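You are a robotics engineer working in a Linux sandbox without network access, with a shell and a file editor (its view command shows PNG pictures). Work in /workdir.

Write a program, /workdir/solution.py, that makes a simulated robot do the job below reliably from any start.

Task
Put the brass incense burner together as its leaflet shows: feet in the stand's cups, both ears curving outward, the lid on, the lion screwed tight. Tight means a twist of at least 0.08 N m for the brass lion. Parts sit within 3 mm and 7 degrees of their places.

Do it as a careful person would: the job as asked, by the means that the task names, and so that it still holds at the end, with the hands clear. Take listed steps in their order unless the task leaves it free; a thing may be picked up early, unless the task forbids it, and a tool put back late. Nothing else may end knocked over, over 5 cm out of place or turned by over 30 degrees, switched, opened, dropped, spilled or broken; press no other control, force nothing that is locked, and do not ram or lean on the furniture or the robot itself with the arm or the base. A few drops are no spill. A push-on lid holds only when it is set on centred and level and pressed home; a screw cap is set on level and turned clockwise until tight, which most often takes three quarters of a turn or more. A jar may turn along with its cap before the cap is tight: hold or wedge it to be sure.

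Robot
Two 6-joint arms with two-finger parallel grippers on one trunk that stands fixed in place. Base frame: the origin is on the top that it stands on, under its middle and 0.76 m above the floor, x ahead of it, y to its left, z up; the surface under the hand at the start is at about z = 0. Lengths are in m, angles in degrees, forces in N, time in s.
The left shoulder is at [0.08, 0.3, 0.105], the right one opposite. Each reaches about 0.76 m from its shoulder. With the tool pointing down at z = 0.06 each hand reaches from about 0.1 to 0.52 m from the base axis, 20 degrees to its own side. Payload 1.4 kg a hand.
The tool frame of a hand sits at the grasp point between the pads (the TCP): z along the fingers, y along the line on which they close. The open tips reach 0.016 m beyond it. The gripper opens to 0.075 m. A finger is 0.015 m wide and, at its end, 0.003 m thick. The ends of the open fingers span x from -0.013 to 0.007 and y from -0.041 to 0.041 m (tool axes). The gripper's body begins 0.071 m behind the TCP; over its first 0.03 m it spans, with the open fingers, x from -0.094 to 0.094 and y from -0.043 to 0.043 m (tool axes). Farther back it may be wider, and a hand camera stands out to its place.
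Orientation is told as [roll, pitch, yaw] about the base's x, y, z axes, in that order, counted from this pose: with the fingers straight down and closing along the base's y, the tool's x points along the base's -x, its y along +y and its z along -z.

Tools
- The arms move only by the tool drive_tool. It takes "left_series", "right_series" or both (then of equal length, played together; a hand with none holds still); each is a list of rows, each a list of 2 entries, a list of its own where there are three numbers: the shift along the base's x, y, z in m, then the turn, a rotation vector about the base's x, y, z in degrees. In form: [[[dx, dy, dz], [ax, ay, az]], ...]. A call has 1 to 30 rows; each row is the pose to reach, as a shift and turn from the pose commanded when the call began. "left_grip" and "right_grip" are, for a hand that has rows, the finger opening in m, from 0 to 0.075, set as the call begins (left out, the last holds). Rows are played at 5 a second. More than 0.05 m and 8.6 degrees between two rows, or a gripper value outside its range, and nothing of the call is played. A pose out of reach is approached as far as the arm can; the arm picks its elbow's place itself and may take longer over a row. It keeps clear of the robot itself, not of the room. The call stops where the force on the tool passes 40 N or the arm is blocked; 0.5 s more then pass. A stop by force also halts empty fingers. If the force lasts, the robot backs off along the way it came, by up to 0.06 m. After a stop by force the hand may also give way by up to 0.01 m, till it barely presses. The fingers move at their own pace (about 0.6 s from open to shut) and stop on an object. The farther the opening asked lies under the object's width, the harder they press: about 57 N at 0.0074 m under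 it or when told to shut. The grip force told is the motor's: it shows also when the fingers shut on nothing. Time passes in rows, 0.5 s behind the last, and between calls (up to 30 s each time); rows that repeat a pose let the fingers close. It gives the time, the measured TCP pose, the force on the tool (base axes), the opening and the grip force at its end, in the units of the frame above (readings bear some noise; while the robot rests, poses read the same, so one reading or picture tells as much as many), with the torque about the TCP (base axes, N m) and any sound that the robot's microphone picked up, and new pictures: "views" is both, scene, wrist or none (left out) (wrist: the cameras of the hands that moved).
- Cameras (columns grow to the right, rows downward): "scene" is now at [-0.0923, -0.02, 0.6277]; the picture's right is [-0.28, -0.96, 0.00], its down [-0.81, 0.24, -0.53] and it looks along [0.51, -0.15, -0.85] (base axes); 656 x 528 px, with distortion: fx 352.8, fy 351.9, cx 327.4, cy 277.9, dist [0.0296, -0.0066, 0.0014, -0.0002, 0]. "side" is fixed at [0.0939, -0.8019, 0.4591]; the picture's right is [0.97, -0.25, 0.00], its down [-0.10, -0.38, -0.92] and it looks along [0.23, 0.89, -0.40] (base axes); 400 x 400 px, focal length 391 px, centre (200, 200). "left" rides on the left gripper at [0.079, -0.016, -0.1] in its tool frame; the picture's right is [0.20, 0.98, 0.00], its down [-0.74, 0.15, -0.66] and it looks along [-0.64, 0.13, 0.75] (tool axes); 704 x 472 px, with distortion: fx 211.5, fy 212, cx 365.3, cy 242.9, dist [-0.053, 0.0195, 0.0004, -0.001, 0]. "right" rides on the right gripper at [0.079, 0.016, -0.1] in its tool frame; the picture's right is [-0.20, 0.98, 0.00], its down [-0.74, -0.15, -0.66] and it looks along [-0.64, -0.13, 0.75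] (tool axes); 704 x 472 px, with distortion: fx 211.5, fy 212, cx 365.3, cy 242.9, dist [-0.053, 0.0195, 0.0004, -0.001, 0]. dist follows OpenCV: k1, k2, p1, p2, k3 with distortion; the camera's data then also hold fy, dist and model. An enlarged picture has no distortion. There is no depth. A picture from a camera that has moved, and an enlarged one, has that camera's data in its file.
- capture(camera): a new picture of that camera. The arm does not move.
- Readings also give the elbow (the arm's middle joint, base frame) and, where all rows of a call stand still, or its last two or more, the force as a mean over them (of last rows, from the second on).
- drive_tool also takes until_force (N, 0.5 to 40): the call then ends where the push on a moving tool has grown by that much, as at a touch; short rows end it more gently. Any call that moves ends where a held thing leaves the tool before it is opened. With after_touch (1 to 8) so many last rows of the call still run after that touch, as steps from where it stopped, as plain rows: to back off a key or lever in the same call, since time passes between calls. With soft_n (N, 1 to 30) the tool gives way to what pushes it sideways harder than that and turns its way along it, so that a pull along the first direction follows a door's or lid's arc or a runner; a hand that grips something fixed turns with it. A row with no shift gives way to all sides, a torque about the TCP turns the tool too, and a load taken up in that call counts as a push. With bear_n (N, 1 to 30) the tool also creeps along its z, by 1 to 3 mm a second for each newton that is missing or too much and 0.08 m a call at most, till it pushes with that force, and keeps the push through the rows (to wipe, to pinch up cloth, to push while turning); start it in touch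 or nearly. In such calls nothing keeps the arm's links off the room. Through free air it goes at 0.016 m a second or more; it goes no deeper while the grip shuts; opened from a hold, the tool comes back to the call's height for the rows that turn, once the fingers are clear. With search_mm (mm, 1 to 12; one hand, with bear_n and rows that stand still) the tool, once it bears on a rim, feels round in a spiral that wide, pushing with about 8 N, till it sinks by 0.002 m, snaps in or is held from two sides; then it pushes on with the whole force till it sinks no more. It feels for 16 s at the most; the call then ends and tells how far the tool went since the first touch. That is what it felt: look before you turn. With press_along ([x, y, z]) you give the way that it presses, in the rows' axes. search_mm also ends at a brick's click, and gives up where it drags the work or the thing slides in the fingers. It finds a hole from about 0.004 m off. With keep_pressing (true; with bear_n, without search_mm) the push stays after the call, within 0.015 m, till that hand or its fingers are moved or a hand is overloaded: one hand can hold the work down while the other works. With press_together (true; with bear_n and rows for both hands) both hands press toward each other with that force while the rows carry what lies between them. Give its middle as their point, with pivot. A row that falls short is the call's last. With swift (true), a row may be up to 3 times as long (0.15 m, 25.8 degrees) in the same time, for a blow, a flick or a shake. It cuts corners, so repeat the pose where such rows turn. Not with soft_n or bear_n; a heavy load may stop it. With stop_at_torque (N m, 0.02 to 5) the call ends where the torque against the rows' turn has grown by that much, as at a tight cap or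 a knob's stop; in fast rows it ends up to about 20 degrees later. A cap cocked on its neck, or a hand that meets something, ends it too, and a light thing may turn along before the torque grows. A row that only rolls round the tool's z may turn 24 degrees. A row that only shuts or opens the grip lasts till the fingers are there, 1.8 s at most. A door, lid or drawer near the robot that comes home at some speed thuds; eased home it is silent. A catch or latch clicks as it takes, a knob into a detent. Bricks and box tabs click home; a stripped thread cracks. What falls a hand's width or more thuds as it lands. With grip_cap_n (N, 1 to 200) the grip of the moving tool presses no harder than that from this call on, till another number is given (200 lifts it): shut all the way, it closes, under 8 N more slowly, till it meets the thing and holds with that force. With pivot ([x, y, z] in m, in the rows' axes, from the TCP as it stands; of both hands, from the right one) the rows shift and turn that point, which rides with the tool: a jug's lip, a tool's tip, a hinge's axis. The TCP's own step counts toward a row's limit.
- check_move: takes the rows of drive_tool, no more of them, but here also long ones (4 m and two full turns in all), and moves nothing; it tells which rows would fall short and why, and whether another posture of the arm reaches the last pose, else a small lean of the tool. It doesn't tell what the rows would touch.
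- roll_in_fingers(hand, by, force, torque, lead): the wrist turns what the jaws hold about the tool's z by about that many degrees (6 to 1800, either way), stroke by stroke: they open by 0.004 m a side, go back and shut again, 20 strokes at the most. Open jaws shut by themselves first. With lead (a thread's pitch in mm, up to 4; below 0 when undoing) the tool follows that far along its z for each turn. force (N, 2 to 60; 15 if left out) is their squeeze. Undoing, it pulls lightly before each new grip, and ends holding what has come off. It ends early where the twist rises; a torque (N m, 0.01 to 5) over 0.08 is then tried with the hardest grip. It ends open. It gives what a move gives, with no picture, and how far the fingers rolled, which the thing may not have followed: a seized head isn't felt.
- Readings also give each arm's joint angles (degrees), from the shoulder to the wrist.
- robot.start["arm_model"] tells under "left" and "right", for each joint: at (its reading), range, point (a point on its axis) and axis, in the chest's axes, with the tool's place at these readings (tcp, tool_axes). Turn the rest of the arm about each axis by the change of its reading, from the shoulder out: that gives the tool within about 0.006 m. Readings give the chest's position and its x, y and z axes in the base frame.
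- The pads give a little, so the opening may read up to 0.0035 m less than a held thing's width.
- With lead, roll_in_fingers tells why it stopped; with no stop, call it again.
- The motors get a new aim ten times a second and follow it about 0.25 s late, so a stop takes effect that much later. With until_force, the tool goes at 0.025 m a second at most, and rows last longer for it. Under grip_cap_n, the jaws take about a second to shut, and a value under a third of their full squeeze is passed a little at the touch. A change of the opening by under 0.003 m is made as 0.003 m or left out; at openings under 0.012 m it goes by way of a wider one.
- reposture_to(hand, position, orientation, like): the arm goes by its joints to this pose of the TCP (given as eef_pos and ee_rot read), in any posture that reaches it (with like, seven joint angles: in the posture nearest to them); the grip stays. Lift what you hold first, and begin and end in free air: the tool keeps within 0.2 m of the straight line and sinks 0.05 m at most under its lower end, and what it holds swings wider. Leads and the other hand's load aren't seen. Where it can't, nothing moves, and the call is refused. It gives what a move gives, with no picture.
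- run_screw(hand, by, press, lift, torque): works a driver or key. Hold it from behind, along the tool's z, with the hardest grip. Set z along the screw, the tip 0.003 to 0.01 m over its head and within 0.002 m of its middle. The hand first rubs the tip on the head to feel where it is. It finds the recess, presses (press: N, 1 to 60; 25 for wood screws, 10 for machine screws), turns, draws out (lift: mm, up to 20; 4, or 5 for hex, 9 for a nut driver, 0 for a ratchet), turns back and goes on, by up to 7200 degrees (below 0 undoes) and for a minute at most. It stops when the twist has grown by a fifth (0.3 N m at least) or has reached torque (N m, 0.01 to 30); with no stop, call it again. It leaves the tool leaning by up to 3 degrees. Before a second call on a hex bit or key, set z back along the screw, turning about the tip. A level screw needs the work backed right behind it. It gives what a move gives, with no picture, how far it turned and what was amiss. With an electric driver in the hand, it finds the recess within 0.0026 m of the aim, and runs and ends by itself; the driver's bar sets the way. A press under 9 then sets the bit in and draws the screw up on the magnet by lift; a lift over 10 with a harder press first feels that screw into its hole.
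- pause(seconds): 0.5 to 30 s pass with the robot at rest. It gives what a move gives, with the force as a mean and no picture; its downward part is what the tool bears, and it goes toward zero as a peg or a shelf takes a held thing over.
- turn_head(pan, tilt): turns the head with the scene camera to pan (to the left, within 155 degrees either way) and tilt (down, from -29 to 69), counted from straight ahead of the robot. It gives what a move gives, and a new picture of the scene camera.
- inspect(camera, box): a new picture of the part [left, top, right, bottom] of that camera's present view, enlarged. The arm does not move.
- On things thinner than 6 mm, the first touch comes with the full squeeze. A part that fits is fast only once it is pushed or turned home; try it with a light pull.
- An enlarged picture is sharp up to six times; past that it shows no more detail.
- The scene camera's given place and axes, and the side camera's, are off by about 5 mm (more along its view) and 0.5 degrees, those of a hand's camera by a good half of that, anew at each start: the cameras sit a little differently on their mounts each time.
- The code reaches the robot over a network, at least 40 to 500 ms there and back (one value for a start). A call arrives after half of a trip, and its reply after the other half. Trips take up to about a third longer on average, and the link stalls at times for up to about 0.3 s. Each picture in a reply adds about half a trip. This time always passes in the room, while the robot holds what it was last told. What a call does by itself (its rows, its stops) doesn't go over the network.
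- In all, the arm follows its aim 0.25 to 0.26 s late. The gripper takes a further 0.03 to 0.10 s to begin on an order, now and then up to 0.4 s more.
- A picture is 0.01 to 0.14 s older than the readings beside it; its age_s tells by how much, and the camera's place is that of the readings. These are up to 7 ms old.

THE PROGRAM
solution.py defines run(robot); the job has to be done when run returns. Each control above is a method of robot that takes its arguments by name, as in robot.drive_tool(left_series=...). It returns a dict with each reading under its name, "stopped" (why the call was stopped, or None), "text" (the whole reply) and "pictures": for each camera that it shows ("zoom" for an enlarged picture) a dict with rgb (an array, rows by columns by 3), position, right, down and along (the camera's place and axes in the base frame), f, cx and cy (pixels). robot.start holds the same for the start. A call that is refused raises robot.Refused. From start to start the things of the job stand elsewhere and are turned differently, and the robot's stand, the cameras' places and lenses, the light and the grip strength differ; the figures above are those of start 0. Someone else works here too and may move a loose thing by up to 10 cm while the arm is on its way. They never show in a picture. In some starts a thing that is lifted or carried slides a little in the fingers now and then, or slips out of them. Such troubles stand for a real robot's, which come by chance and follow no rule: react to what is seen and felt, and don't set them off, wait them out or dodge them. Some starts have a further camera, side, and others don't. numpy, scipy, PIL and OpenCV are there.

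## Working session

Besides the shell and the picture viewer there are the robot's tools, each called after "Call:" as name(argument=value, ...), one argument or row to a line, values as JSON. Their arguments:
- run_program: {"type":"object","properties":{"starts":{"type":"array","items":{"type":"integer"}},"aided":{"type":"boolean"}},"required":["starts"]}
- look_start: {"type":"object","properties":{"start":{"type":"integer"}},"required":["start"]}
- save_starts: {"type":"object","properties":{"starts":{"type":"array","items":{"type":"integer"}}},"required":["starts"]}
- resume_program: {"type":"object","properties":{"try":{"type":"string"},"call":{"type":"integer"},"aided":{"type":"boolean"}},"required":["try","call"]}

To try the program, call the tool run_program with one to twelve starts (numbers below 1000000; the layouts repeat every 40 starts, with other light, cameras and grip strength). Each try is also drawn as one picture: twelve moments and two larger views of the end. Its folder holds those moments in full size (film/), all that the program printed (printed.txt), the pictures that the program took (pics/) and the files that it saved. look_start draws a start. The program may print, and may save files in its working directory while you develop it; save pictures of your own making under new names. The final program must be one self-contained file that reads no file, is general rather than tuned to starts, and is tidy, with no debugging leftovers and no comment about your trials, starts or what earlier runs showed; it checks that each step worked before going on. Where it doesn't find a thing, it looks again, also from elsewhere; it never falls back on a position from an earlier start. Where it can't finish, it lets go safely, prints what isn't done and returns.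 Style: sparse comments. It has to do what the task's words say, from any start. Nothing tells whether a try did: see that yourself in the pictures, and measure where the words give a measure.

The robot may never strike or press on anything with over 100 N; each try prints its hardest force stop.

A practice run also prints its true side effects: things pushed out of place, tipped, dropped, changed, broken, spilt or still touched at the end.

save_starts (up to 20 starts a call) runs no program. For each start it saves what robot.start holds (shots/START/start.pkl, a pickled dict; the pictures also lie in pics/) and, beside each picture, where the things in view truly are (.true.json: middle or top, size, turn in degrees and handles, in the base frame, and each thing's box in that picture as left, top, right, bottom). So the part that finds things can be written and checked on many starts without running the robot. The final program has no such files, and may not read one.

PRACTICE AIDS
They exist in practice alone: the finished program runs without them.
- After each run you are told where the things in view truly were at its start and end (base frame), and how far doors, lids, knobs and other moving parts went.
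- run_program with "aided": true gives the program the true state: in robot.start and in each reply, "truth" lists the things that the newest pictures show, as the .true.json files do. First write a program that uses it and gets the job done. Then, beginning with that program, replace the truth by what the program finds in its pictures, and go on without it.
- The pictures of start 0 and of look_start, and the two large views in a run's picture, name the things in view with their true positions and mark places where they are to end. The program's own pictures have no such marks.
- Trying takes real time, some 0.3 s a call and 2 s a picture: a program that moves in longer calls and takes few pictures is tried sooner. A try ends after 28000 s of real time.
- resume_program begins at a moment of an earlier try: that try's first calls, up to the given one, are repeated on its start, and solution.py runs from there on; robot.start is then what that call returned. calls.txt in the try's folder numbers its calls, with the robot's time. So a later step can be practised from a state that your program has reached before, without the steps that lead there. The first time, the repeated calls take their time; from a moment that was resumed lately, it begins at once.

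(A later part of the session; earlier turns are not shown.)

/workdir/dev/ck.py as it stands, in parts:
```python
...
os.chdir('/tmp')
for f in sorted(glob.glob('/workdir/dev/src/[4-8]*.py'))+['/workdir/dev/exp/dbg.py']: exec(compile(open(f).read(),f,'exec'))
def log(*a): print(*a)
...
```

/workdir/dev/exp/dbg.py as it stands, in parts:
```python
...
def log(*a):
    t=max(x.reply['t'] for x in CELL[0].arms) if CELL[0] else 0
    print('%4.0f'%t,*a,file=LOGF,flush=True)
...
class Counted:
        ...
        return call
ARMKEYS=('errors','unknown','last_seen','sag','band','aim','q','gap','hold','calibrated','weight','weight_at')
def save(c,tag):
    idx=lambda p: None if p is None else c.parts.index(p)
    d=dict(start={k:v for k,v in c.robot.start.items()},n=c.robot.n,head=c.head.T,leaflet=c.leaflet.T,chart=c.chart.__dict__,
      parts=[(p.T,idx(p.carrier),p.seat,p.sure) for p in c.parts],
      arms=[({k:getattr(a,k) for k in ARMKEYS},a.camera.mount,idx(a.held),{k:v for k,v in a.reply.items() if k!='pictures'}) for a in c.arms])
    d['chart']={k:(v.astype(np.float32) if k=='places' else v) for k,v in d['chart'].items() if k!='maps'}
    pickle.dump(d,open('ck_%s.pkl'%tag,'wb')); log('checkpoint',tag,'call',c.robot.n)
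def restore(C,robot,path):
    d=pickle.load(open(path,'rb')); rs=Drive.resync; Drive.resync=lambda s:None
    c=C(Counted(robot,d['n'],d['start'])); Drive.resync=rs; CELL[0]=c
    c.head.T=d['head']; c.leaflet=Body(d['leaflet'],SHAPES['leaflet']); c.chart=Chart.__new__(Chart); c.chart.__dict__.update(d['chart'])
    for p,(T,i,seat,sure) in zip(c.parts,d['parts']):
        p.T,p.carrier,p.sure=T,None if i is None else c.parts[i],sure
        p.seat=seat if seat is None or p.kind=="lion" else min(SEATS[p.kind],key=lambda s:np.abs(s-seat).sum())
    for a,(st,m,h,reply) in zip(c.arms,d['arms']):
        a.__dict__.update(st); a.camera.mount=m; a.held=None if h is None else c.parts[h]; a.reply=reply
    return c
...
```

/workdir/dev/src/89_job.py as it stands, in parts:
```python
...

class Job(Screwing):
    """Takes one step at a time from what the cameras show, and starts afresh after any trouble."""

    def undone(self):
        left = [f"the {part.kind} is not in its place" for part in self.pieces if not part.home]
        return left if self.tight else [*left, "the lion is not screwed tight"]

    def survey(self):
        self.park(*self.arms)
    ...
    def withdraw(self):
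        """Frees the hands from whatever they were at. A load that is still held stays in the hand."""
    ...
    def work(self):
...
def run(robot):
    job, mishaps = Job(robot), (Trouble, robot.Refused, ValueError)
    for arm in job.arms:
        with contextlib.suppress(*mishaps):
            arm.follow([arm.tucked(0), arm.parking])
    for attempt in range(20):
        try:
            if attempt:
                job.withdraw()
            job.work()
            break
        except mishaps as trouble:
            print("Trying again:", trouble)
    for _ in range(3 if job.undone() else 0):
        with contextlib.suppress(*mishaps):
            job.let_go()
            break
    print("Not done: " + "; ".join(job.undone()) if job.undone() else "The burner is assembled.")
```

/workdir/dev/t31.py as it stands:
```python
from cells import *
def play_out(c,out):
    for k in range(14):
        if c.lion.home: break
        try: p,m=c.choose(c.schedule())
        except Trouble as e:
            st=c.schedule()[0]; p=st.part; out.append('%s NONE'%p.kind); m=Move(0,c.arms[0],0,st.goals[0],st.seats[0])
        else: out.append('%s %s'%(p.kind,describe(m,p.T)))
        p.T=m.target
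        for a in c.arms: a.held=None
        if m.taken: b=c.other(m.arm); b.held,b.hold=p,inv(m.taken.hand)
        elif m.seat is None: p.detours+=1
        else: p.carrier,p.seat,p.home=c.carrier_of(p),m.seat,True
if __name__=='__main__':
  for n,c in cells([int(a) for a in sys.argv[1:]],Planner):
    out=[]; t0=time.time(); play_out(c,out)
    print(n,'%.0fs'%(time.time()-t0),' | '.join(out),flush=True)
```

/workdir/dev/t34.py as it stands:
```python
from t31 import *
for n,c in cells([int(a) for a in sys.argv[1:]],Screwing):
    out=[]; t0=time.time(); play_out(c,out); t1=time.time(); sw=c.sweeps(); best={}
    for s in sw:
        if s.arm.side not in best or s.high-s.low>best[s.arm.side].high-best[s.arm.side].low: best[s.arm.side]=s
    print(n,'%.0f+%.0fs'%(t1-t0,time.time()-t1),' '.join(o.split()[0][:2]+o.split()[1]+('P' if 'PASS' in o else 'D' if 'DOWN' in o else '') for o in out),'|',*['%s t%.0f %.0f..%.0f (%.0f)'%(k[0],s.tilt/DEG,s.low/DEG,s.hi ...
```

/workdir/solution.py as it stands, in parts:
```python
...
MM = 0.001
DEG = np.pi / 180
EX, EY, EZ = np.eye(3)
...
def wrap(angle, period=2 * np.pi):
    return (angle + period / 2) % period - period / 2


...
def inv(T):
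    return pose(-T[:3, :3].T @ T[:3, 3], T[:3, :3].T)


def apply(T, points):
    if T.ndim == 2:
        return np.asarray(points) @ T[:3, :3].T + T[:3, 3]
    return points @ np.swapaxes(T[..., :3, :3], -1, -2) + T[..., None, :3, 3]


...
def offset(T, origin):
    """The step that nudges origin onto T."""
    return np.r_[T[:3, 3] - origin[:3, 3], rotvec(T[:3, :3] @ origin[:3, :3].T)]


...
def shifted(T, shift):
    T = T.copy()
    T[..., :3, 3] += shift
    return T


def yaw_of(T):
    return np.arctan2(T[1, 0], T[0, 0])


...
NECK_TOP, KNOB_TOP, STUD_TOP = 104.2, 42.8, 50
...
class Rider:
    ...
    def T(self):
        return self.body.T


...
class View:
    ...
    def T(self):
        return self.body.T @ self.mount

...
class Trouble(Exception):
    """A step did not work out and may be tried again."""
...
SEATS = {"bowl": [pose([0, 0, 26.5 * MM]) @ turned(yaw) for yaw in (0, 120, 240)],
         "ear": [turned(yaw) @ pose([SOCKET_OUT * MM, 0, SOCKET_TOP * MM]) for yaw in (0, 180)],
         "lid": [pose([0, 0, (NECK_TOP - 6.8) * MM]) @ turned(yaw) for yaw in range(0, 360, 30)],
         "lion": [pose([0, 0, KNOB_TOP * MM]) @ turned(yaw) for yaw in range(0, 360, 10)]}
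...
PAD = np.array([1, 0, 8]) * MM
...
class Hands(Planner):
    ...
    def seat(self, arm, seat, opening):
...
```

```bash
cd /workdir/dev && export OMP_NUM_THREADS=1 OPENBLAS_NUM_THREADS=1 && (timeout 560 python3 t34.py $(seq 0 14) > o1.txt 2>&1 & timeout 560 python3 t34.py $(seq 15 29) > o2.txt 2>&1; wait); cat o1.txt o2.txt | cut -c1-220
```

```text
0 28+6s ea12.8D bo0.1 ea0.1 ea6.7P ea0.5 li0.1 li2.1 | l t44 -133..11 (144) r t30 -16..128 (144)
1 20+5s bo0.6 ea0.1 ea7.1P ea0.1 li0.1 li1.5 | l t44 -116..28 (144) r t51 -18..120 (138)
2 16+5s bo0.5 ea8.1P ea0.4 ea0.7 li0.1 li0.3 | l t51 -123..9 (132) r t30 -34..110 (144)
3 18+5s bo0.7 ea0.2 ea9.9P ea4.9P ea0.3 li0.1 li0.6 | l t44 -116..22 (138) r t44 -24..114 (138)
4 24+5s li5.8D bo0.2 ea7.7P ea0.3 ea0.2 li0.1 li0.4 | l t51 -120..18 (138) r t44 -28..116 (144)
5 21+5s li5.5D bo0.4 ea0.1 ea7.2P ea0.3 li0.1 li0.4 | l t37 -114..30 (144) r t51 -14..124 (138)
6 26+5s li5.9D bo0.5 ea0.1 ea6.3P ea0.2 li0.1 li0.5 | l t44 -116..28 (144) r t51 -17..121 (138)
7 20+5s bo0.3 ea6.0P ea0.4 ea0.4 li0.1 li3.2 | l t44 -115..23 (138) r t44 -24..114 (138)
8 22+5s ea12.1D bo0.8 ea5.8P ea0.0 ea0.3 li0.2 li3.1 | l t44 -144..-57 (87) r t30 -3..129 (132)
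9 24+7s bo1.1 ea5.7P ea0.1 ea0.2 li0.1 li6.9D li1.6 | l t30 -147..-57 (90) r t30 23..146 (123)
10 19+5s bo0.4 ea0.2 ea9.8P ea4.8P ea0.1 li0.1 li0.7 | l t44 -116..28 (144) r t51 -18..120 (138)
11 21+5s ea12.8D bo0.2 ea0.2 ea6.6P ea0.5 li0.1 li1.4 | l t58 -117..9 (126) r t37 -40..104 (144)
12 20+5s bo0.6 ea0.1 ea6.5P ea1.4 li0.1 li1.7 | l t30 -115..29 (144) r t51 -12..126 (138)
13 18+5s bo0.4 ea0.2 ea7.9P ea0.9 li0.1 li0.8 | l t44 -114..30 (144) r t51 -18..120 (138)
14 18+6s bo0.4 ea0.2 ea0.2 li0.2 li2.1 | l t30 -136..8 (144) r t30 -8..136 (144)
15 25+5s li5.9D bo0.4 ea0.1 ea9.6P ea5.0P ea0.2 li0.1 li0.6 | l t44 -121..17 (138) r t44 -27..117 (144)
16 19+5s bo0.3 ea0.2 ea8.6P ea1.6 li0.2 li1.5 | l t44 -115..29 (144) r t51 -18..120 (138)
17 20+5s bo0.8 ea0.1 ea9.7P ea4.8P ea0.1 li0.1 li2.2 | l t44 -115..29 (144) r t51 -17..121 (138)
18 15+5s bo0.4 ea0.1 ea9.5P ea4.9P ea0.2 li0.1 li1.2 | l t51 -119..19 (138) r t51 -27..117 (144)
19 20+6s bo0.3 ea0.1 ea6.4P ea1.0 li0.1 li1.1 | l t51 -115..29 (144) r t51 -19..119 (138)
20 22+5s ea13.0D bo0.3 ea3.0 ea6.2P ea0.4 li0.1 li0.5 | l t44 -120..18 (138) r t44 -27..117 (144)
21 18+5s bo0.4 ea0.1 ea7.3P ea1.2 li0.1 li2.4 | l t30 -116..28 (144) r t51 -12..126 (138)
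22 22+5s ea10.2D bo0.5 ea0.1 ea3.8 li0.2 li1.4 | l t51 -120..18 (138) r t44 -29..115 (144)
23 19+5s li5.4D bo0.4 ea1.6 ea0.2 li1.1 li0.2 | l t30 -127..17 (144) r t44 -2..136 (138)
24 18+6s bo1.3 ea0.1 ea10.1P ea0.3 li0.2 li2.2 | l t30 -134..-5 (129) r t37 37..139 (102)
25 18+6s bo0.2 ea0.1 ea6.5P ea0.1 li0.1 li0.8 | l t44 -116..28 (144) r t51 -17..121 (138)
26 25+5s ea8.9D bo0.4 ea0.1 ea1.5 li0.1 li0.5 | l t44 -116..28 (144) r t51 -18..120 (138)
27 16+5s bo0.2 ea0.1 ea9.7P ea4.8P ea0.1 li0.1 li0.7 | l t37 -110..34 (144) r t58 -16..122 (138)
28 39+5s ea12.7D ea13.3D li5.8D bo0.2 ea6.0P ea0.1 ea5.6P ea0.4 li1.0 li0.4 | l t30 -116..28 (144) r t51 -11..127 (138)
29 35+6s ea12.8D li6.5D bo0.2 ea0.1 ea6.2P ea0.1 li0.4 li1.0 | l t37 -123..21 (144) r t51 -15..129 (144)
```

```bash
cd /workdir/dev && python3 - <<'E'
s=open('exp/dbg.py').read()
s=s.replace("ARMKEYS=('errors','unknown','last_seen','sag','band','aim','q','gap','hold','calibrated','weight','weight_at')",
"ARMKEYS=('errors','unknown','last_seen','sag','band','aim','q','gap','hold','calibrated','weight','weight_at','opening')")
s=s.replace("parts=[(p.T,idx(p.carrier),p.seat,p.sure) for p in c.parts],","parts=[(p.T,idx(p.carrier),p.seat,p.sure) for p in c.parts],more=[(p.home,p.support,p.detours) for p in c.parts],grips=[a.grip and tuple(a.grip) for a in c.arms],shunned=[c.shunned[p] for p in c.pieces],tight=c.tight,")
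s=s.replace("""        p.seat=seat if seat is None or p.kind=="lion" else min(SEATS[p.kind],key=lambda s:np.abs(s-seat).sum())
""","""        p.seat=seat if seat is None else next((s for s in SEATS[p.kind] if np.abs(s-seat).sum()<1e-9),seat)
    if 'more' in d:
        for p,m in zip(c.parts,d['more']): p.home,p.support,p.detours=m
        for a,g in zip(c.arms,d['grips']): a.grip=g and Grip(*g)
        for p,v in zip(c.pieces,d['shunned']): c.shunned[p]=v
        c.tight=d['tight']
""")
s=s.replace("d=dict(start={k:v for k,v in c.robot.start.items()}","d=dict(start={k:({n:{**p,'rgb':np.zeros_like(p['rgb'])[:,:,:]} for n,p in v.items()} if k=='pictures' and 0 else v) for k,v in c.robot.start.items()}")
open('exp/dbg.py','w').write(s)
open('exp/full.py','w').write('''

import traceback
def tl(H): return '%.0f'%(np.sign(-H[2,0]+1e-9)*np.arccos(np.clip(-H[2,2],-1,1))/DEG)
def describe(m,P):
    s='%.1f %s w%.0f z%.0f t%s>%s'%(m.cost,m.arm.side[0],m.grip.width/MM,apply(m.grip.hand,PAD)[2]/MM,tl(P@m.grip.hand),tl(m.target@m.grip.hand))
    return s+(' PASS@%s'%(m.target[:3,3]*100).round().astype(int) if m.taken else '' if m.seat is not None else ' DOWN %s'%(m.target[:2,3]*100).round())
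_tinit=Trouble.__init__
def tinit(self,*a):
    _tinit(self,*a); log('TROUBLE',*a,'@','<'.join(f.name for f in traceback.extract_stack()[-2:-7:-1]))
Trouble.__init__=tinit
def wrapm(C,name,pre=None,post=None):
    f=getattr(C,name)
    def g(self,*a,**k):
        if pre: pre(self,*a,**k)
        t0=time.process_time(); r=f(self,*a,**k)
        if post: post(self,r,time.process_time()-t0,*a,**k)
        return r
    setattr(C,name,g)
NCK=[0]
def ckpt(self,*a,**k):
    NCK[0]+=1; save(self,'%02d'%NCK[0])
wrapm(Job,'advance',ckpt); wrapm(Job,'screw',ckpt)
wrapm(Job,'choose',None,lambda c,r,t,steps: log('MOVE',r[0].kind,describe(r[1],r[0].T),'%.0fs'%t))
for nm in ('hand_over','put_down','seat','withdraw','let_go','lose','draw_out','enter','leave'):
    wrapm(Job,nm,lambda c,*a,nm=nm,**k: log(nm,*[x.side for x in a if isinstance(x,Arm)],*['%s t%.0f %.0f..%.0f'%(x.arm.side,x.tilt/DEG,x.low/DEG,x.high/DEG) for x in a if isinstance(x,Sweep)]))
wrapm(Job,'search',lambda c,w: w and log('search',*[p.kind for p in w]))
wrapm(Job,'grasp',None,lambda c,r,t,arm,part,grip: log('  grasp',part.kind,'gap %.1f of %.1f'%(arm.gap/MM,grip.width/MM)))
wrapm(Job,'lower',None,lambda c,r,t,arm,carrier,seat: log('  lower',r,offset(arm.held.T,carrier.T@seat)/U))
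wrapm(Job,'align',None,lambda c,r,t,arm,carrier,seat,h: log('  align',offset(arm.held.T,shifted(carrier.T@seat,h*EZ))/U))
wrapm(Part,'sit',None,lambda p,r,t: (p.kind!='lion' or not r) and log('  sit',p.kind,r,offset(inv(p.carrier.T)@p.T,min(SEATS[p.kind],key=lambda s:np.abs(s-inv(p.carrier.T)@p.T).sum()))/U))
wrapm(Job,'stroke',None,lambda c,r,t,sw,angle,sq,push: log('  stroke %.0f push %d'%(angle/DEG,push)))
wrapm(Job,'watch_lion',None,lambda c,r,t,arm: log('  lion head %.0f yaw %.0f vents %.1f gap %.2f'%(c.heading/DEG,yaw_of(c.lion.T)/DEG,wrap(r,VENT_ANGLE)/DEG,c.lion.seat[2,3]/MM-KNOB_TOP)))
_run=run
def run(robot):
    global Job
    resume=globals().get('RESUME')
    if resume:
        J=Job; c=restore(J,robot,resume); NCK[0]=50; return again(c)
    R=Counted(robot)
    try: _run(R)
    except BaseException:
        log('CRASH',traceback.format_exc()); raise
    finally: log('END calls',R.n,'cpu %.0f'%time.process_time(),CELL[0] and CELL[0].undone())
def again(job):
    mishaps=(Trouble, job.robot.Refused)
    first=[1]; sv=job.survey
    def survey():
        if first: first.pop()
        else: sv()
    job.survey=survey
    for attempt in range(globals().get('ATTEMPTS',20)):
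        try:
            if attempt: job.withdraw()
            job.work(); break
        except mishaps as trouble: print("Trying again:", trouble)
    log('END calls',job.robot.n,job.undone())
''')
E
cat > mkd.sh <<'E'
#!/bin/bash
cd /workdir/dev; cat src/[0-8]*.py exp/dbg.py exp/full.py > ../solution.py
for a in "$@"; do echo "$a" >> ../solution.py; done
python3 -c "import ast;ast.parse(open('/workdir/solution.py').read())" && echo built
E
chmod +x mkd.sh; sed -i 's/    for attempt in range(20):/    for attempt in range(ATTEMPTS):/' src/89_job.py; sed -i 's/^class Job(Screwing):/ATTEMPTS = 20\n\n\nclass Job(Screwing):/' src/89_job.py; head -12 src/89_job.py; ./mkd.sh "ATTEMPTS=4"; cd /workdir && python3 -c "import solution"; rm -f /workdir/log.txt /workdir/joints.pkl
```

```text
# ---------------------------------------------------------------- the job

ATTEMPTS = 20


class Job(Screwing):
    """Takes one step at a time from what the cameras show, and starts afresh after any trouble."""

    def undone(self):
        left = [f"the {part.kind} is not in its place" for part in self.pieces if not part.home]
built
```

Call:
run_program(
  starts=[1,14],
  aided=true,
)

```text
start 1: the program ran to its end; ended at 550 s after 318 calls; force stops 0; side effects: burner lion on the floor; picture: runs/024_start1/film.png
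truly, at the start (base frame, m): burner stand middle [0.336, 0.043, 0.017], turned -47.0 degrees; burner bowl middle [0.44, -0.146, 0.052], turned -68.0 degrees; burner lid middle [0.218, 0.097, 0.025], turned -53.0 degrees; burner ear middle [0.159, -0.017, 0.012], turned -179.0 degrees; burner ear middle [0.54, -0.027, 0.053], turned 51.0 degrees; brass lion middle [0.217, -0.025, 0.01], turned 12.0 degrees; burner leaflet middle [0.526, 0.187, 0.133], turned -46.0 degrees; wooden ear block middle [0.504, -0.016, 0.014], turned -39.0 degrees; sweets box leaflet middle [0.637, 0.397, 0.133], turned 135.0 degrees; dining chair middle [0.526, -0.242, -0.342], turned -132.0 degrees
truly, at the end (base frame, m): burner stand middle [0.336, 0.043, 0.017], turned -47.0 degrees; burner bowl middle [0.336, 0.043, 0.078], turned 73.0 degrees; burner lid middle [0.336, 0.044, 0.148], turned -71.0 degrees; burner ear middle [0.314, -0.026, 0.128], turned -107.0 degrees; burner ear middle [0.357, 0.113, 0.128], turned 73.0 degrees; brass lion middle [-0.412, -0.101, -0.75], turned 110.0 degrees
Trying again: the bowl is not where it was expected
Trying again: the left arm was stopped: None
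Trying again: the lid is not where it was expected
Trying again: the right arm was stopped: None
Not done: the lion is not in its place; the lion is not screwed tight

start 14: the program ran to its end; ended at 2174 s after 922 calls; force stops 0; side effects: none; picture: runs/024_start14/film.png
truly, at the start (base frame, m): burner stand middle [0.208, 0.006, 0.017], turned -135.0 degrees; burner bowl middle [0.341, -0.192, 0.052], turned -29.0 degrees; burner lid middle [0.3, 0.145, 0.025], turned -153.0 degrees; burner ear middle [0.493, -0.003, 0.053], turned 15.0 degrees; burner ear middle [0.512, -0.071, 0.053], turned 15.0 degrees; brass lion middle [0.275, -0.078, 0.023], turned -35.0 degrees; burner leaflet middle [0.522, 0.183, 0.133], turned -45.0 degrees; wooden ear block middle [0.488, -0.041, 0.014], turned -75.0 degrees; sweets box leaflet middle [0.637, 0.397, 0.133], turned 135.0 degrees; dining chair middle [0.526, -0.242, -0.342], turned -132.0 degrees
truly, at the end (base frame, m): burner stand middle [0.208, 0.006, 0.017], turned -135.0 degrees; burner bowl middle [0.208, 0.007, 0.078], turned 104.0 degrees; burner lid middle [0.207, 0.006, 0.148], turned -71.0 degrees; burner ear middle [0.225, -0.064, 0.128], turned -76.0 degrees; burner ear middle [0.19, 0.077, 0.128], turned 104.0 degrees; brass lion middle [0.205, 0.006, 0.189], turned 103.0 degrees
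Trying again: the lion is not where it was expected
Trying again: the lion is not where it was expected
The burner is assembled.
```

```bash
cd /workdir/runs/024_start1 && grep -v ' look .* ok x1' log.txt | cut -c1-230; ls | head -100 | tr '\n' ' '
```

```text
  11 overview 4.3s stand [332.8  40.5  17.3] d[ -0.   0. -10.] bowl [ 437.9 -148.8   52.1] d[ -0.  -0. -10.] lid [214.9  95.3  24.9] d[  0.   0. -10.] block [501.1 -18.   13.8] d[  0.   0. -10.] ear [539.  -29.7  52. ] d[  0.  -0.
  43 checkpoint 01 call 25
  43 MOVE bowl 0.7 r w58 z98 t44>44 2s
  66 TROUBLE the bowl is not where it was expected @ look<look<approach<pick<advance
  66  look 5 r FAIL x2 bowl:0.10/0.05 hand [ 0.8  4.1 -1.8  0.9  0.   0.1] subj [0. 0. 0. 0.] 0.2s
  66 withdraw
  81 overview 0.8s stand [332.7  40.5  17.3] d[ -0.   0. -10.] bowl [ 501.4 -225.8   52.1] d[ -0.   0. -10.] lid [214.9  95.2  24.9] d[  0.   0. -10.] block [500.8 -18.1  13.8] d[  0.   0. -10.] ear [538.8 -29.8  52.2] d[  0.  -0.
  81 checkpoint 02 call 38
  81 MOVE bowl 1.5 r w58 z98 t44>44 1s
 104   grasp bowl gap 57.1 of 58.0
 107 seat right
 119  look 9 r ok x2 stand:0.72/0.75 bowl:0.43/0.61 hand [ 0.   0.3 -1.5 -0.6 -0.4 -0.2] subj [0.  0.1 0.1 0.2] hold [-3.2 -0.4  4.2  2.3 -2.8  2.2] 0.4s
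 143   align [ 0.4 -0.1 -0.3  0.1 -0.6  0.5]
 152   lower True [-0.2  0.6 -0.1  0.1  0.  -0.2]
 159   sit bowl True [ 0.6  0.5 -0.1  0.1 -0.1 -0.1]
 169 overview 0.4s stand [332.7  40.6  17.2] d[  0.  -0. -10.] bowl [332.6  41.   78.6] d[  0.   0. -10.] lid [214.9  95.2  24.9] d[  0.   0. -10.] block [500.5 -17.9  13.9] d[ -0.   0. -10.] ear [538.8 -29.8  52.2] d[  0.  -0. -1
 169 checkpoint 03 call 94
 169 MOVE ear 0.1 r w30 z58 t58>60 1s
 192   grasp ear gap 29.0 of 30.0
 192 draw_out right
 207 seat right
 224   align [ 0.5  0.1  0.2  0.1 -0.  -0.2]
 239   lower True [ 0.8  0.3 -0.1  0.4 -0.8 -0.1]
 245   sit ear True [ 0.4 -0.2  0.3  0.   2.8 -0.5]
 252 overview 0.4s stand [332.6  40.5  17.2] d[  0.  -0. -10.] bowl [332.5  40.9  78.6] d[  0.   0. -10.] lid [214.9  95.2  24.9] d[  0.   0. -10.] block [497.6 -18.   13.9] d[ -0.   0. -10.] ear [353.8 110.2 129.6] d[  0.   0. -1
 252 checkpoint 04 call 152
 252 MOVE ear 6.9 l w11 z9 t9>32 PASS@[39  0 19] 1s
 274   grasp ear gap 10.4 of 11.0
 277 hand_over left
 303   grasp ear gap 29.0 of 30.0
 314 checkpoint 05 call 184
 314 MOVE ear 0.1 r w30 z57 t-95>52 0s
 314 seat right
 333   align [ 0.3 -0.5 -0.7 -0.1 -0.4  0.4]
 349   lower True [ 0.4 -0.  -0.1 -0.1 -0.1 -0.3]
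 356   sit ear True [-0.  -0.2  0.  -0.1 -0.5 -0.3]
 365 overview 0.4s stand [332.6  40.5  17.2] d[  0.  -0. -10.] bowl [332.6  41.   78.5] d[  0.  -0. -10.] lid [214.9  95.3  24.9] d[  0.   0. -10.] block [497.6 -18.1  13.9] d[ -0.   0. -10.] ear [353.8 110.3 129.5] d[  0.  -0. -1
 365 checkpoint 06 call 214
 365 MOVE lid 0.1 r w22 z38 t52>52 1s
 382   grasp lid gap 20.7 of 21.6
 386 seat right
 401   align [-0.4  0.1 -0.5 -0.2  0.4 -0. ]
 411   lower True [ 0.7  0.7  0.2 -0.1 -0.3 -0.1]
 417   sit lid True [ 0.3 -0.1 -0.   0.2  0.1  0. ]
 424 overview 0.5s stand [332.7  40.6  17.2] d[  0.  -0. -10.] bowl [332.6  41.   78.4] d[ -0.  -0. -10.] lid [332.6  41.2 148.6] d[  0.  -0. -10.] block [497.7 -18.   13.9] d[ -0.   0. -10.] ear [353.5 110.3 129.6] d[  0.  -0. -1
 424 checkpoint 07 call 253
 424 MOVE lion 5.0 l w24 z5 t40>-52 0s
 449   grasp lion gap 21.6 of 24.0
 453 seat left
 453    STOPPED stopped in row 27 (left hand): the held thing left the tool; the commanded pose is now the measured one
 462 TROUBLE the left arm was stopped: None @ play<play<follow<travel<seat
 462 withdraw
 466 lose left
 481 overview 0.7s stand [332.7  40.6  17.2] d[  0.  -0. -10.] bowl [332.6  40.9  78.5] d[ -0.  -0. -10.] lid [332.6  41.2 148.6] d[  0.  -0. -10.] block [497.7 -18.1  13.9] d[ -0.   0. -10.] ear [353.4 110.3 129.7] d[  0.   0. -1
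 481 checkpoint 08 call 281
 481 MOVE lion 0.7 r w24 z11 t-32>44 0s
 501   grasp lion gap 22.1 of 24.0
 505 seat right
 518 TROUBLE the lid is not where it was expected @ look<look<watch<align<g
 518  look 48 r FAIL x2 lid:0.71/0.76 stand:-1.00/0.72 bowl:0.34/0.59 ear:0.67/0.81 ear:0.48/0.76 lion:-1.00/-1.00 hand [ 0.2  0.3  0.9  0.3  0.1 -0.2] subj [0. 0. 0. 0.] hold [0. 0. 0. 0. 0. 0.] 0.8s
 518 withdraw
 535 overview 0.5s stand [332.7  40.6  17.2] d[  0.  -0. -10.] bowl [332.6  40.9  78.5] d[ -0.  -0. -10.] lid [332.6  41.2 148.7] d[  0.  -0. -10.] block [497.6 -18.   13.9] d[ -0.   0. -10.] ear [353.4 110.3 129.7] d[  0.  -0. -1
 535 checkpoint 09 call 310
 535 MOVE lion 0.6 r w24 z11 t38>44 0s
 535 seat right
 535    STOPPED stopped in row 4 (right hand): the held thing left the tool; the commanded pose is now the measured one
 538 TROUBLE the right arm was stopped: None @ play<play<follow<travel<seat
 538 let_go
 538 withdraw
 542 lose right
 550 END calls 318 cpu 64 ['the lion is not in its place', 'the lion is not screwed tight']
L001.jpg L002.jpg L003.jpg L004.jpg L005.jpg L006.jpg L007.jpg L008.jpg L009.jpg L010.jpg L011.jpg L012.jpg L013.jpg L014.jpg L015.jpg L016.jpg L017.jpg L018.jpg L019.jpg L020.jpg L021.jpg L022.jpg L023.jpg L024.jpg L025.jpg L026.jpg L027.jpg L028.jpg L029.jpg L030.jpg L031.jpg L032.jpg L033.jpg L034.jpg L035.jpg L036.jpg L037.jpg L038.jpg L039.jpg L040.jpg L041.jpg L042.jpg L043.jpg L044.jpg L045.jpg L046.jpg L047.jpg L048.jpg calls.txt ck_01.pkl ck_02.pkl ck_03.pkl ck_04.pkl ck_05.pkl ck_06.pkl ck_07.pkl ck_08.pkl ck_09.pkl film film.png joints.pkl log.txt pics printed.txt solution.py 
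```

View /workdir/runs/024_start1/film.png

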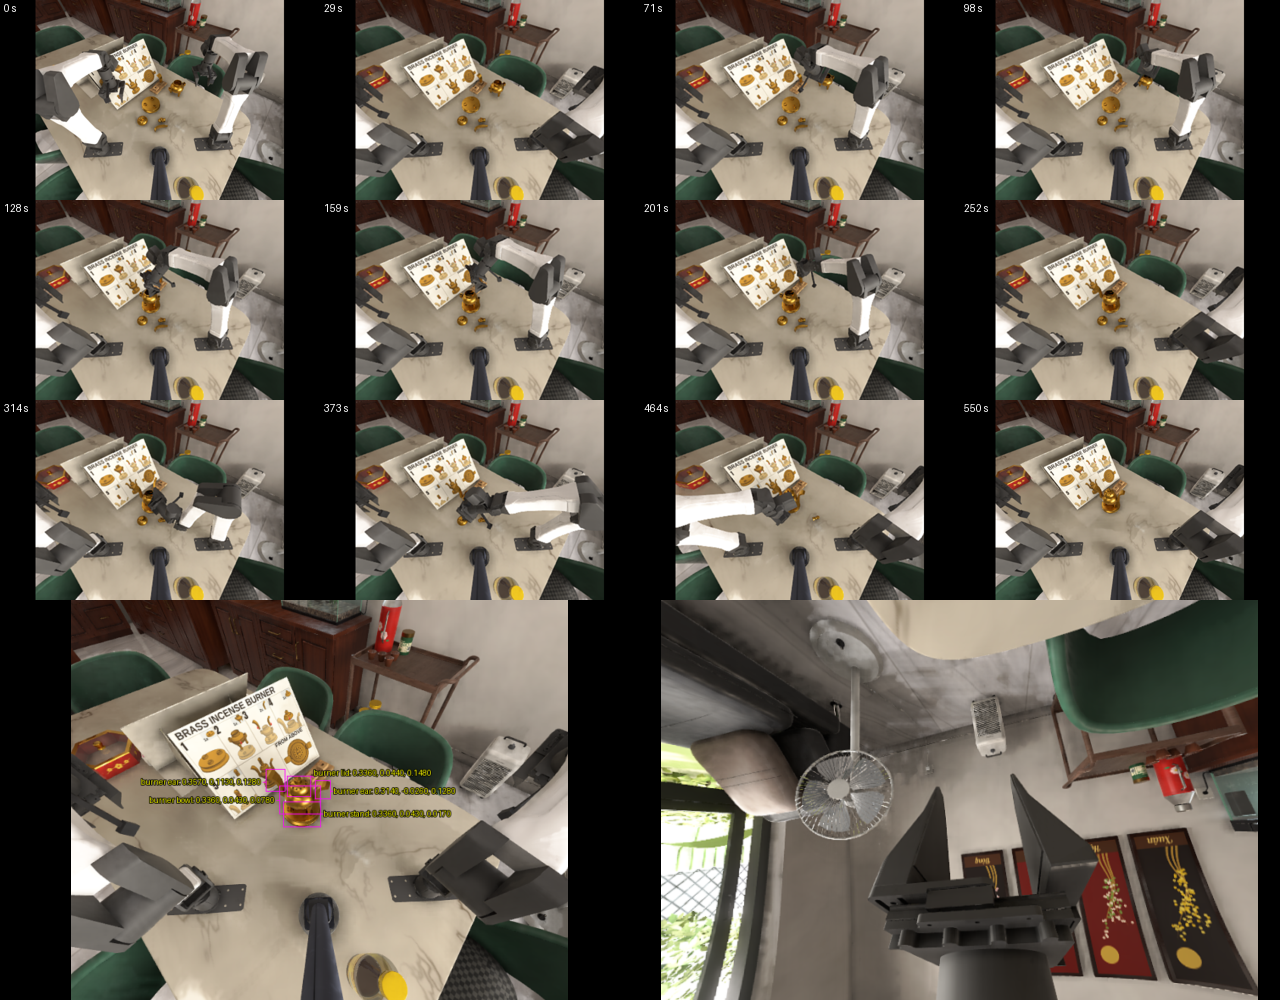

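```bash
cd /workdir/runs/024_start1 && sed -n '/MOVE lion 5.0/,$p' log.txt | cut -c1-250; cat /workdir/dev/src/25_parts.py; cat > /workdir/dev/mont.py <<'E'
import sys
from PIL import Image
d=sys.argv[1]; ns=[int(a) for a in sys.argv[2:]]
ims=[Image.open(f'/workdir/runs/{d}/L{n:03d}.jpg') for n in ns]
W=800; ims=[i.resize((W,int(i.height*W/i.width))) for i in ims]
H=max(i.height for i in ims); M=Image.new('RGB',(2*W,H*((len(ims)+1)//2)))
for k,i in enumerate(ims): M.paste(i,(k%2*W,k//2*H))
M.save('/tmp/m.png')
E
python3 /workdir/dev/mont.py 024_start1 41 42 43 44 45 46 47 48
```

```text
 424 MOVE lion 5.0 l w24 z5 t40>-52 0s
 437  look 42 l ok x1 lion:0.69/0.53 hand [-0.3  0.1 -1.9  0.4  0.3  0.1] subj [-0.4 -0.6  0.7  0.3] 0.1s
 440  look 43 l ok x1 lion:0.61/0.26 hand [ 1.5  1.8 -0.8  0.4 -0.3  0.3] subj [0.  0.8 0.  0.3] 0.2s
 449   grasp lion gap 21.6 of 24.0
 453  look 44 l ok x1 lion:0.57/0.67 hand [-0.1 -0.4  0.1 -0.   0.  -0.1] subj [-0.6  1.2 35.5 -0.5] hold [-0.2  0.2 -1.1  1.8  1.5 -1.3] 0.2s
 453 seat left
 453    STOPPED stopped in row 27 (left hand): the held thing left the tool; the commanded pose is now the measured one
 462 TROUBLE the left arm was stopped: None @ play<play<follow<travel<seat
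 462 withdraw
 466 lose left
 481 overview 0.7s stand [332.7  40.6  17.2] d[  0.  -0. -10.] bowl [332.6  40.9  78.5] d[ -0.  -0. -10.] lid [332.6  41.2 148.6] d[  0.  -0. -10.] block [497.7 -18.1  13.9] d[ -0.   0. -10.] ear [353.4 110.3 129.7] d[  0.   0. -10.] ear [311.5 -28.4
 481 checkpoint 08 call 281
 481 MOVE lion 0.7 r w24 z11 t-32>44 0s
 488  look 45 r ok x1 lion:0.54/0.46 hand [-1.7 -0.4 -0.3 -0.1  0.1  0.5] subj [ 0.1  1.1 -0.3  1.7] 0.2s
 491  look 46 r ok x1 lion:0.56/0.51 hand [-0.5 -0.2 -0.4 -0.1 -0.   0.2] subj [ 0.2  0.  -0.3  0.2] 0.1s
 501   grasp lion gap 22.1 of 24.0
 505  look 47 r ok x1 lion:0.53/0.48 hand [ 0.1  0.4 -0.1 -0.1 -0.1  0. ] subj [ 1.4  3.7 41.  -0.9] hold [ 1.4 -0.   1.  -2.3 -1.   0.2] 0.2s
 505 seat right
 518 TROUBLE the lid is not where it was expected @ look<look<watch<align<g
 518  look 48 r FAIL x2 lid:0.71/0.76 stand:-1.00/0.72 bowl:0.34/0.59 ear:0.67/0.81 ear:0.48/0.76 lion:-1.00/-1.00 hand [ 0.2  0.3  0.9  0.3  0.1 -0.2] subj [0. 0. 0. 0.] hold [0. 0. 0. 0. 0. 0.] 0.8s
 518 withdraw
 535 overview 0.5s stand [332.7  40.6  17.2] d[  0.  -0. -10.] bowl [332.6  40.9  78.5] d[ -0.  -0. -10.] lid [332.6  41.2 148.7] d[  0.  -0. -10.] block [497.6 -18.   13.9] d[ -0.   0. -10.] ear [353.4 110.3 129.7] d[  0.  -0. -10.] ear [311.5 -28.4
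 535 checkpoint 09 call 310
 535 MOVE lion 0.6 r w24 z11 t38>44 0s
 535 seat right
 535    STOPPED stopped in row 4 (right hand): the held thing left the tool; the commanded pose is now the measured one
 538 TROUBLE the right arm was stopped: None @ play<play<follow<travel<seat
 538 let_go
 538 withdraw
 542 lose right
 550 END calls 318 cpu 64 ['the lion is not in its place', 'the lion is not screwed tight']


# ---------------------------------------------------------------- the parts

FEET = np.array([[38 * np.cos(a), 38 * np.sin(a), 0] for a in np.radians([30, 150, 270])])
SOCKET_OUT, SOCKET_TOP, TENON = 57, 78.3, 17
NECK_TOP, KNOB_TOP, STUD_TOP = 104.2, 42.8, 50


def stand_shape():
    spool = [(0, 0), (63.7, 0), (63.7, 7.2), (56, 9.5), (47, 14), (49.8, 16.6), (61, 21.4), (60.6, 25.8),
             (59.6, 26.4), (0, 26.4)]
    cup = [(0, 26), (12, 26.39), (12, 34.4), (8.2, 34.4), (8.2, 26.5), (0, 26.5)]
    return Shape([lathe(spool)] + [lathe(cup, at, sides=24) for at in FEET])


def bowl_shape():
    belly = [(0, 30), (14, 30), (28.4, 33.9), (39.3, 41.2), (45.4, 49.8), (47.2, 58), (47.3, 68.5), (42.1, 77.1),
             (35.5, 83.3), (29, 88.3), (29, NECK_TOP), (26, NECK_TOP), (26, 60), (0, 60)]
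    leg = [(0, 0), (4.2, 0), (6.4, 1.7), (7.4, 9), (6, 17.7), (6.8, 22.4), (9.9, 34), (4.2, 45.3), (0, 45.3)]
    socket = [(51.8, 7.3, 9.3), (SOCKET_TOP, 7.3, 9.3), (SOCKET_TOP, 5.4, 7.4), (75.5, 4.3, 6.3), (58, 4.3, 6.3)]
    return Shape([lathe(belly)] + [lathe(leg, at, sides=16) for at in FEET]
                 + [capped([oblong(x, 0, *ring) for ring in socket]) for x in (SOCKET_OUT, -SOCKET_OUT)])


def lid_shape():
    dome = [(0, 0), (23.4, 0), (25, 6.8), (33.8, 6.8), (34, 8.3), (30.7, 15.6), (26.2, 20.6), (21.3, 25),
            (15.7, 27.4), (10.8, 29), (10.8, KNOB_TOP), (0, KNOB_TOP)]
    stud = [(0, 42.3), (2.8, KNOB_TOP), (2.8, 49), (2.1, STUD_TOP), (0, STUD_TOP)]
    return Shape([lathe(dome), lathe(stud, sides=16)])


def ear_shape():
    """Origin at the shoulder, tenon down, curving toward x."""
    tenon = [(-TENON, 2.6, 4.7), (2.2 - TENON, 4, 6), (0, 4, 6), (0, 5.5, 9)]
    blade = [(5.5, 17, -5.5, 17, 9), (7.7, 33, -3.5, 33.3, 11), (13.8, 46, 2.6, 48.1, 13),
             (23.6, 55.4, 12.6, 60.5, 15), (33.6, 57.9, 22.6, 65.9, 13)]
    rings = [oblong(0, 0, *ring) for ring in tenon]
    rings += [[[xi, -w, zi], [xi, w, zi], [xo, w, zo], [xo, -w, zo]] for xi, zi, xo, zo, w in blade]
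    return Shape([capped(rings)], crease=8)


def lion_shape():
    """Origin under the base, facing -y."""
    stacks = [lathe([(0, 5), (3.1, 5), (3.1, 0), (12, 0), (12, 11), (0, 11)], sides=32),
              egg([0, 2.5, 20.8], [9.3, 14, 10.3], 9, 24), egg([0, -7.5, 35.7], [11, 10.4, 9.9], 0, 24),
              egg([0, -16.8, 32.1], [6.1, 3.5, 4.4], 0, 16),
              rod([0, 12.6, 25.9], [0, 16.2, 29.6], 3.2, 4.3), rod([0, 16.2, 29.6], [0, 12, 39], 4.3, 1.9)]
    stacks += [rod([x, -9.1, 10.5], [x, -9.1, 25.1], 2.9) for x in (-6, 6)]
    stacks += [egg([10.4 * np.sin(a), -2.7, 35.1 + 10.4 * np.cos(a)], 1.9, 0, 10)
               for a in np.arange(-4, 5) * 31.7 * DEG]
    return Shape(stacks, crease=50)


def block_shape():
    return Shape([box(0, 0, 0, 12, 70, 35)] + [box(x, 0, 11.9, 28, 16.5, 16.5) for x in (-35, 35)],
                 tone="wood", spacing=2.5)


def leaflet_shape():
    """Origin in the middle of its front edge. The room behind it counts as part of it."""
    return Shape([capped([oblong(0, 225, 0, 210, 225), oblong(0, 293, 265, 210, 157)])], spacing=8)


SHAPES = {"stand": stand_shape(), "bowl": bowl_shape(), "lid": lid_shape(), "ear": ear_shape(),
          "lion": lion_shape(), "block": block_shape(), "leaflet": leaflet_shape()}

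# Which of its own directions points down when a part rests on the table, the usual ways first.
UPRIGHT = (0, 0, -1)
RESTS = {"stand": [UPRIGHT], "bowl": [UPRIGHT], "block": [UPRIGHT], "lid": [UPRIGHT, (0.81, 0, 0.59)],
         "ear": [(-0.03, 1, -0.09), (-0.03, -1, -0.09), (0.93, 0, -0.38), (-0.92, 0, 0.38)],
         "lion": [UPRIGHT, (-0.95, 0.3, 0.11), (0.95, 0.3, 0.11), (1, -0.1, 0.1), (-1, -0.1, 0.1), (0, -0.97, -0.25)]}


def resting(kind, down, xy=(0, 0), yaw=0):
    """The pose of a part that rests on the table with its middle over xy."""
    shape, down = SHAPES[kind], unit(down)
    axes = rot(EZ * yaw) @ rot(unit(np.cross(down, -EZ)) * np.arccos(-down[2]))
    return pose([*(xy - (axes @ shape.middle)[:2]), -(shape.hull @ axes[2]).min()], axes)


# Sections of a finger: z, the x of its sloping edge, and the y of its inner and outer face.
FINGER = np.array([(-60, -79, 2.7, 24.4), (-52.5, -63.3, 2.3, 23.3), (-39.5, -50, 1.7, 18.6), (-23.5, -36, 0.9, 11.5),
                   (-7.5, -22, 0, 5.7), (14.2, -2.2, -1, 2.3)])


def finger_section(z):
    return [np.interp(z, FINGER[:, 0], column) for column in FINGER.T[1:]]


def fingers_shape(gap):
    """Both fingers in the hand's frame, gap millimetres apart."""
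    rings = np.array([[[6.3, gap / 2 + inner, z], [6.3, gap / 2 + outer, z], [far, gap / 2 + outer, z],
                       [far, gap / 2 + inner, z]] for z, far, inner, outer in FINGER])
    return Shape([capped(rings), capped(rings[:, ::-1] * [1, -1, 1])], crease=50, tone="dark", spacing=4)


PALM = Shape([box(-43, 0, -87, -61, 50, 50), rod([-44, 0, -200], [-44, 0, -87], 32)], tone="dark")
```

```bash
cd /workdir/dev && python3 mont.py 024_start1 42 43 44 46 47 48
```

```text
(no output)
```

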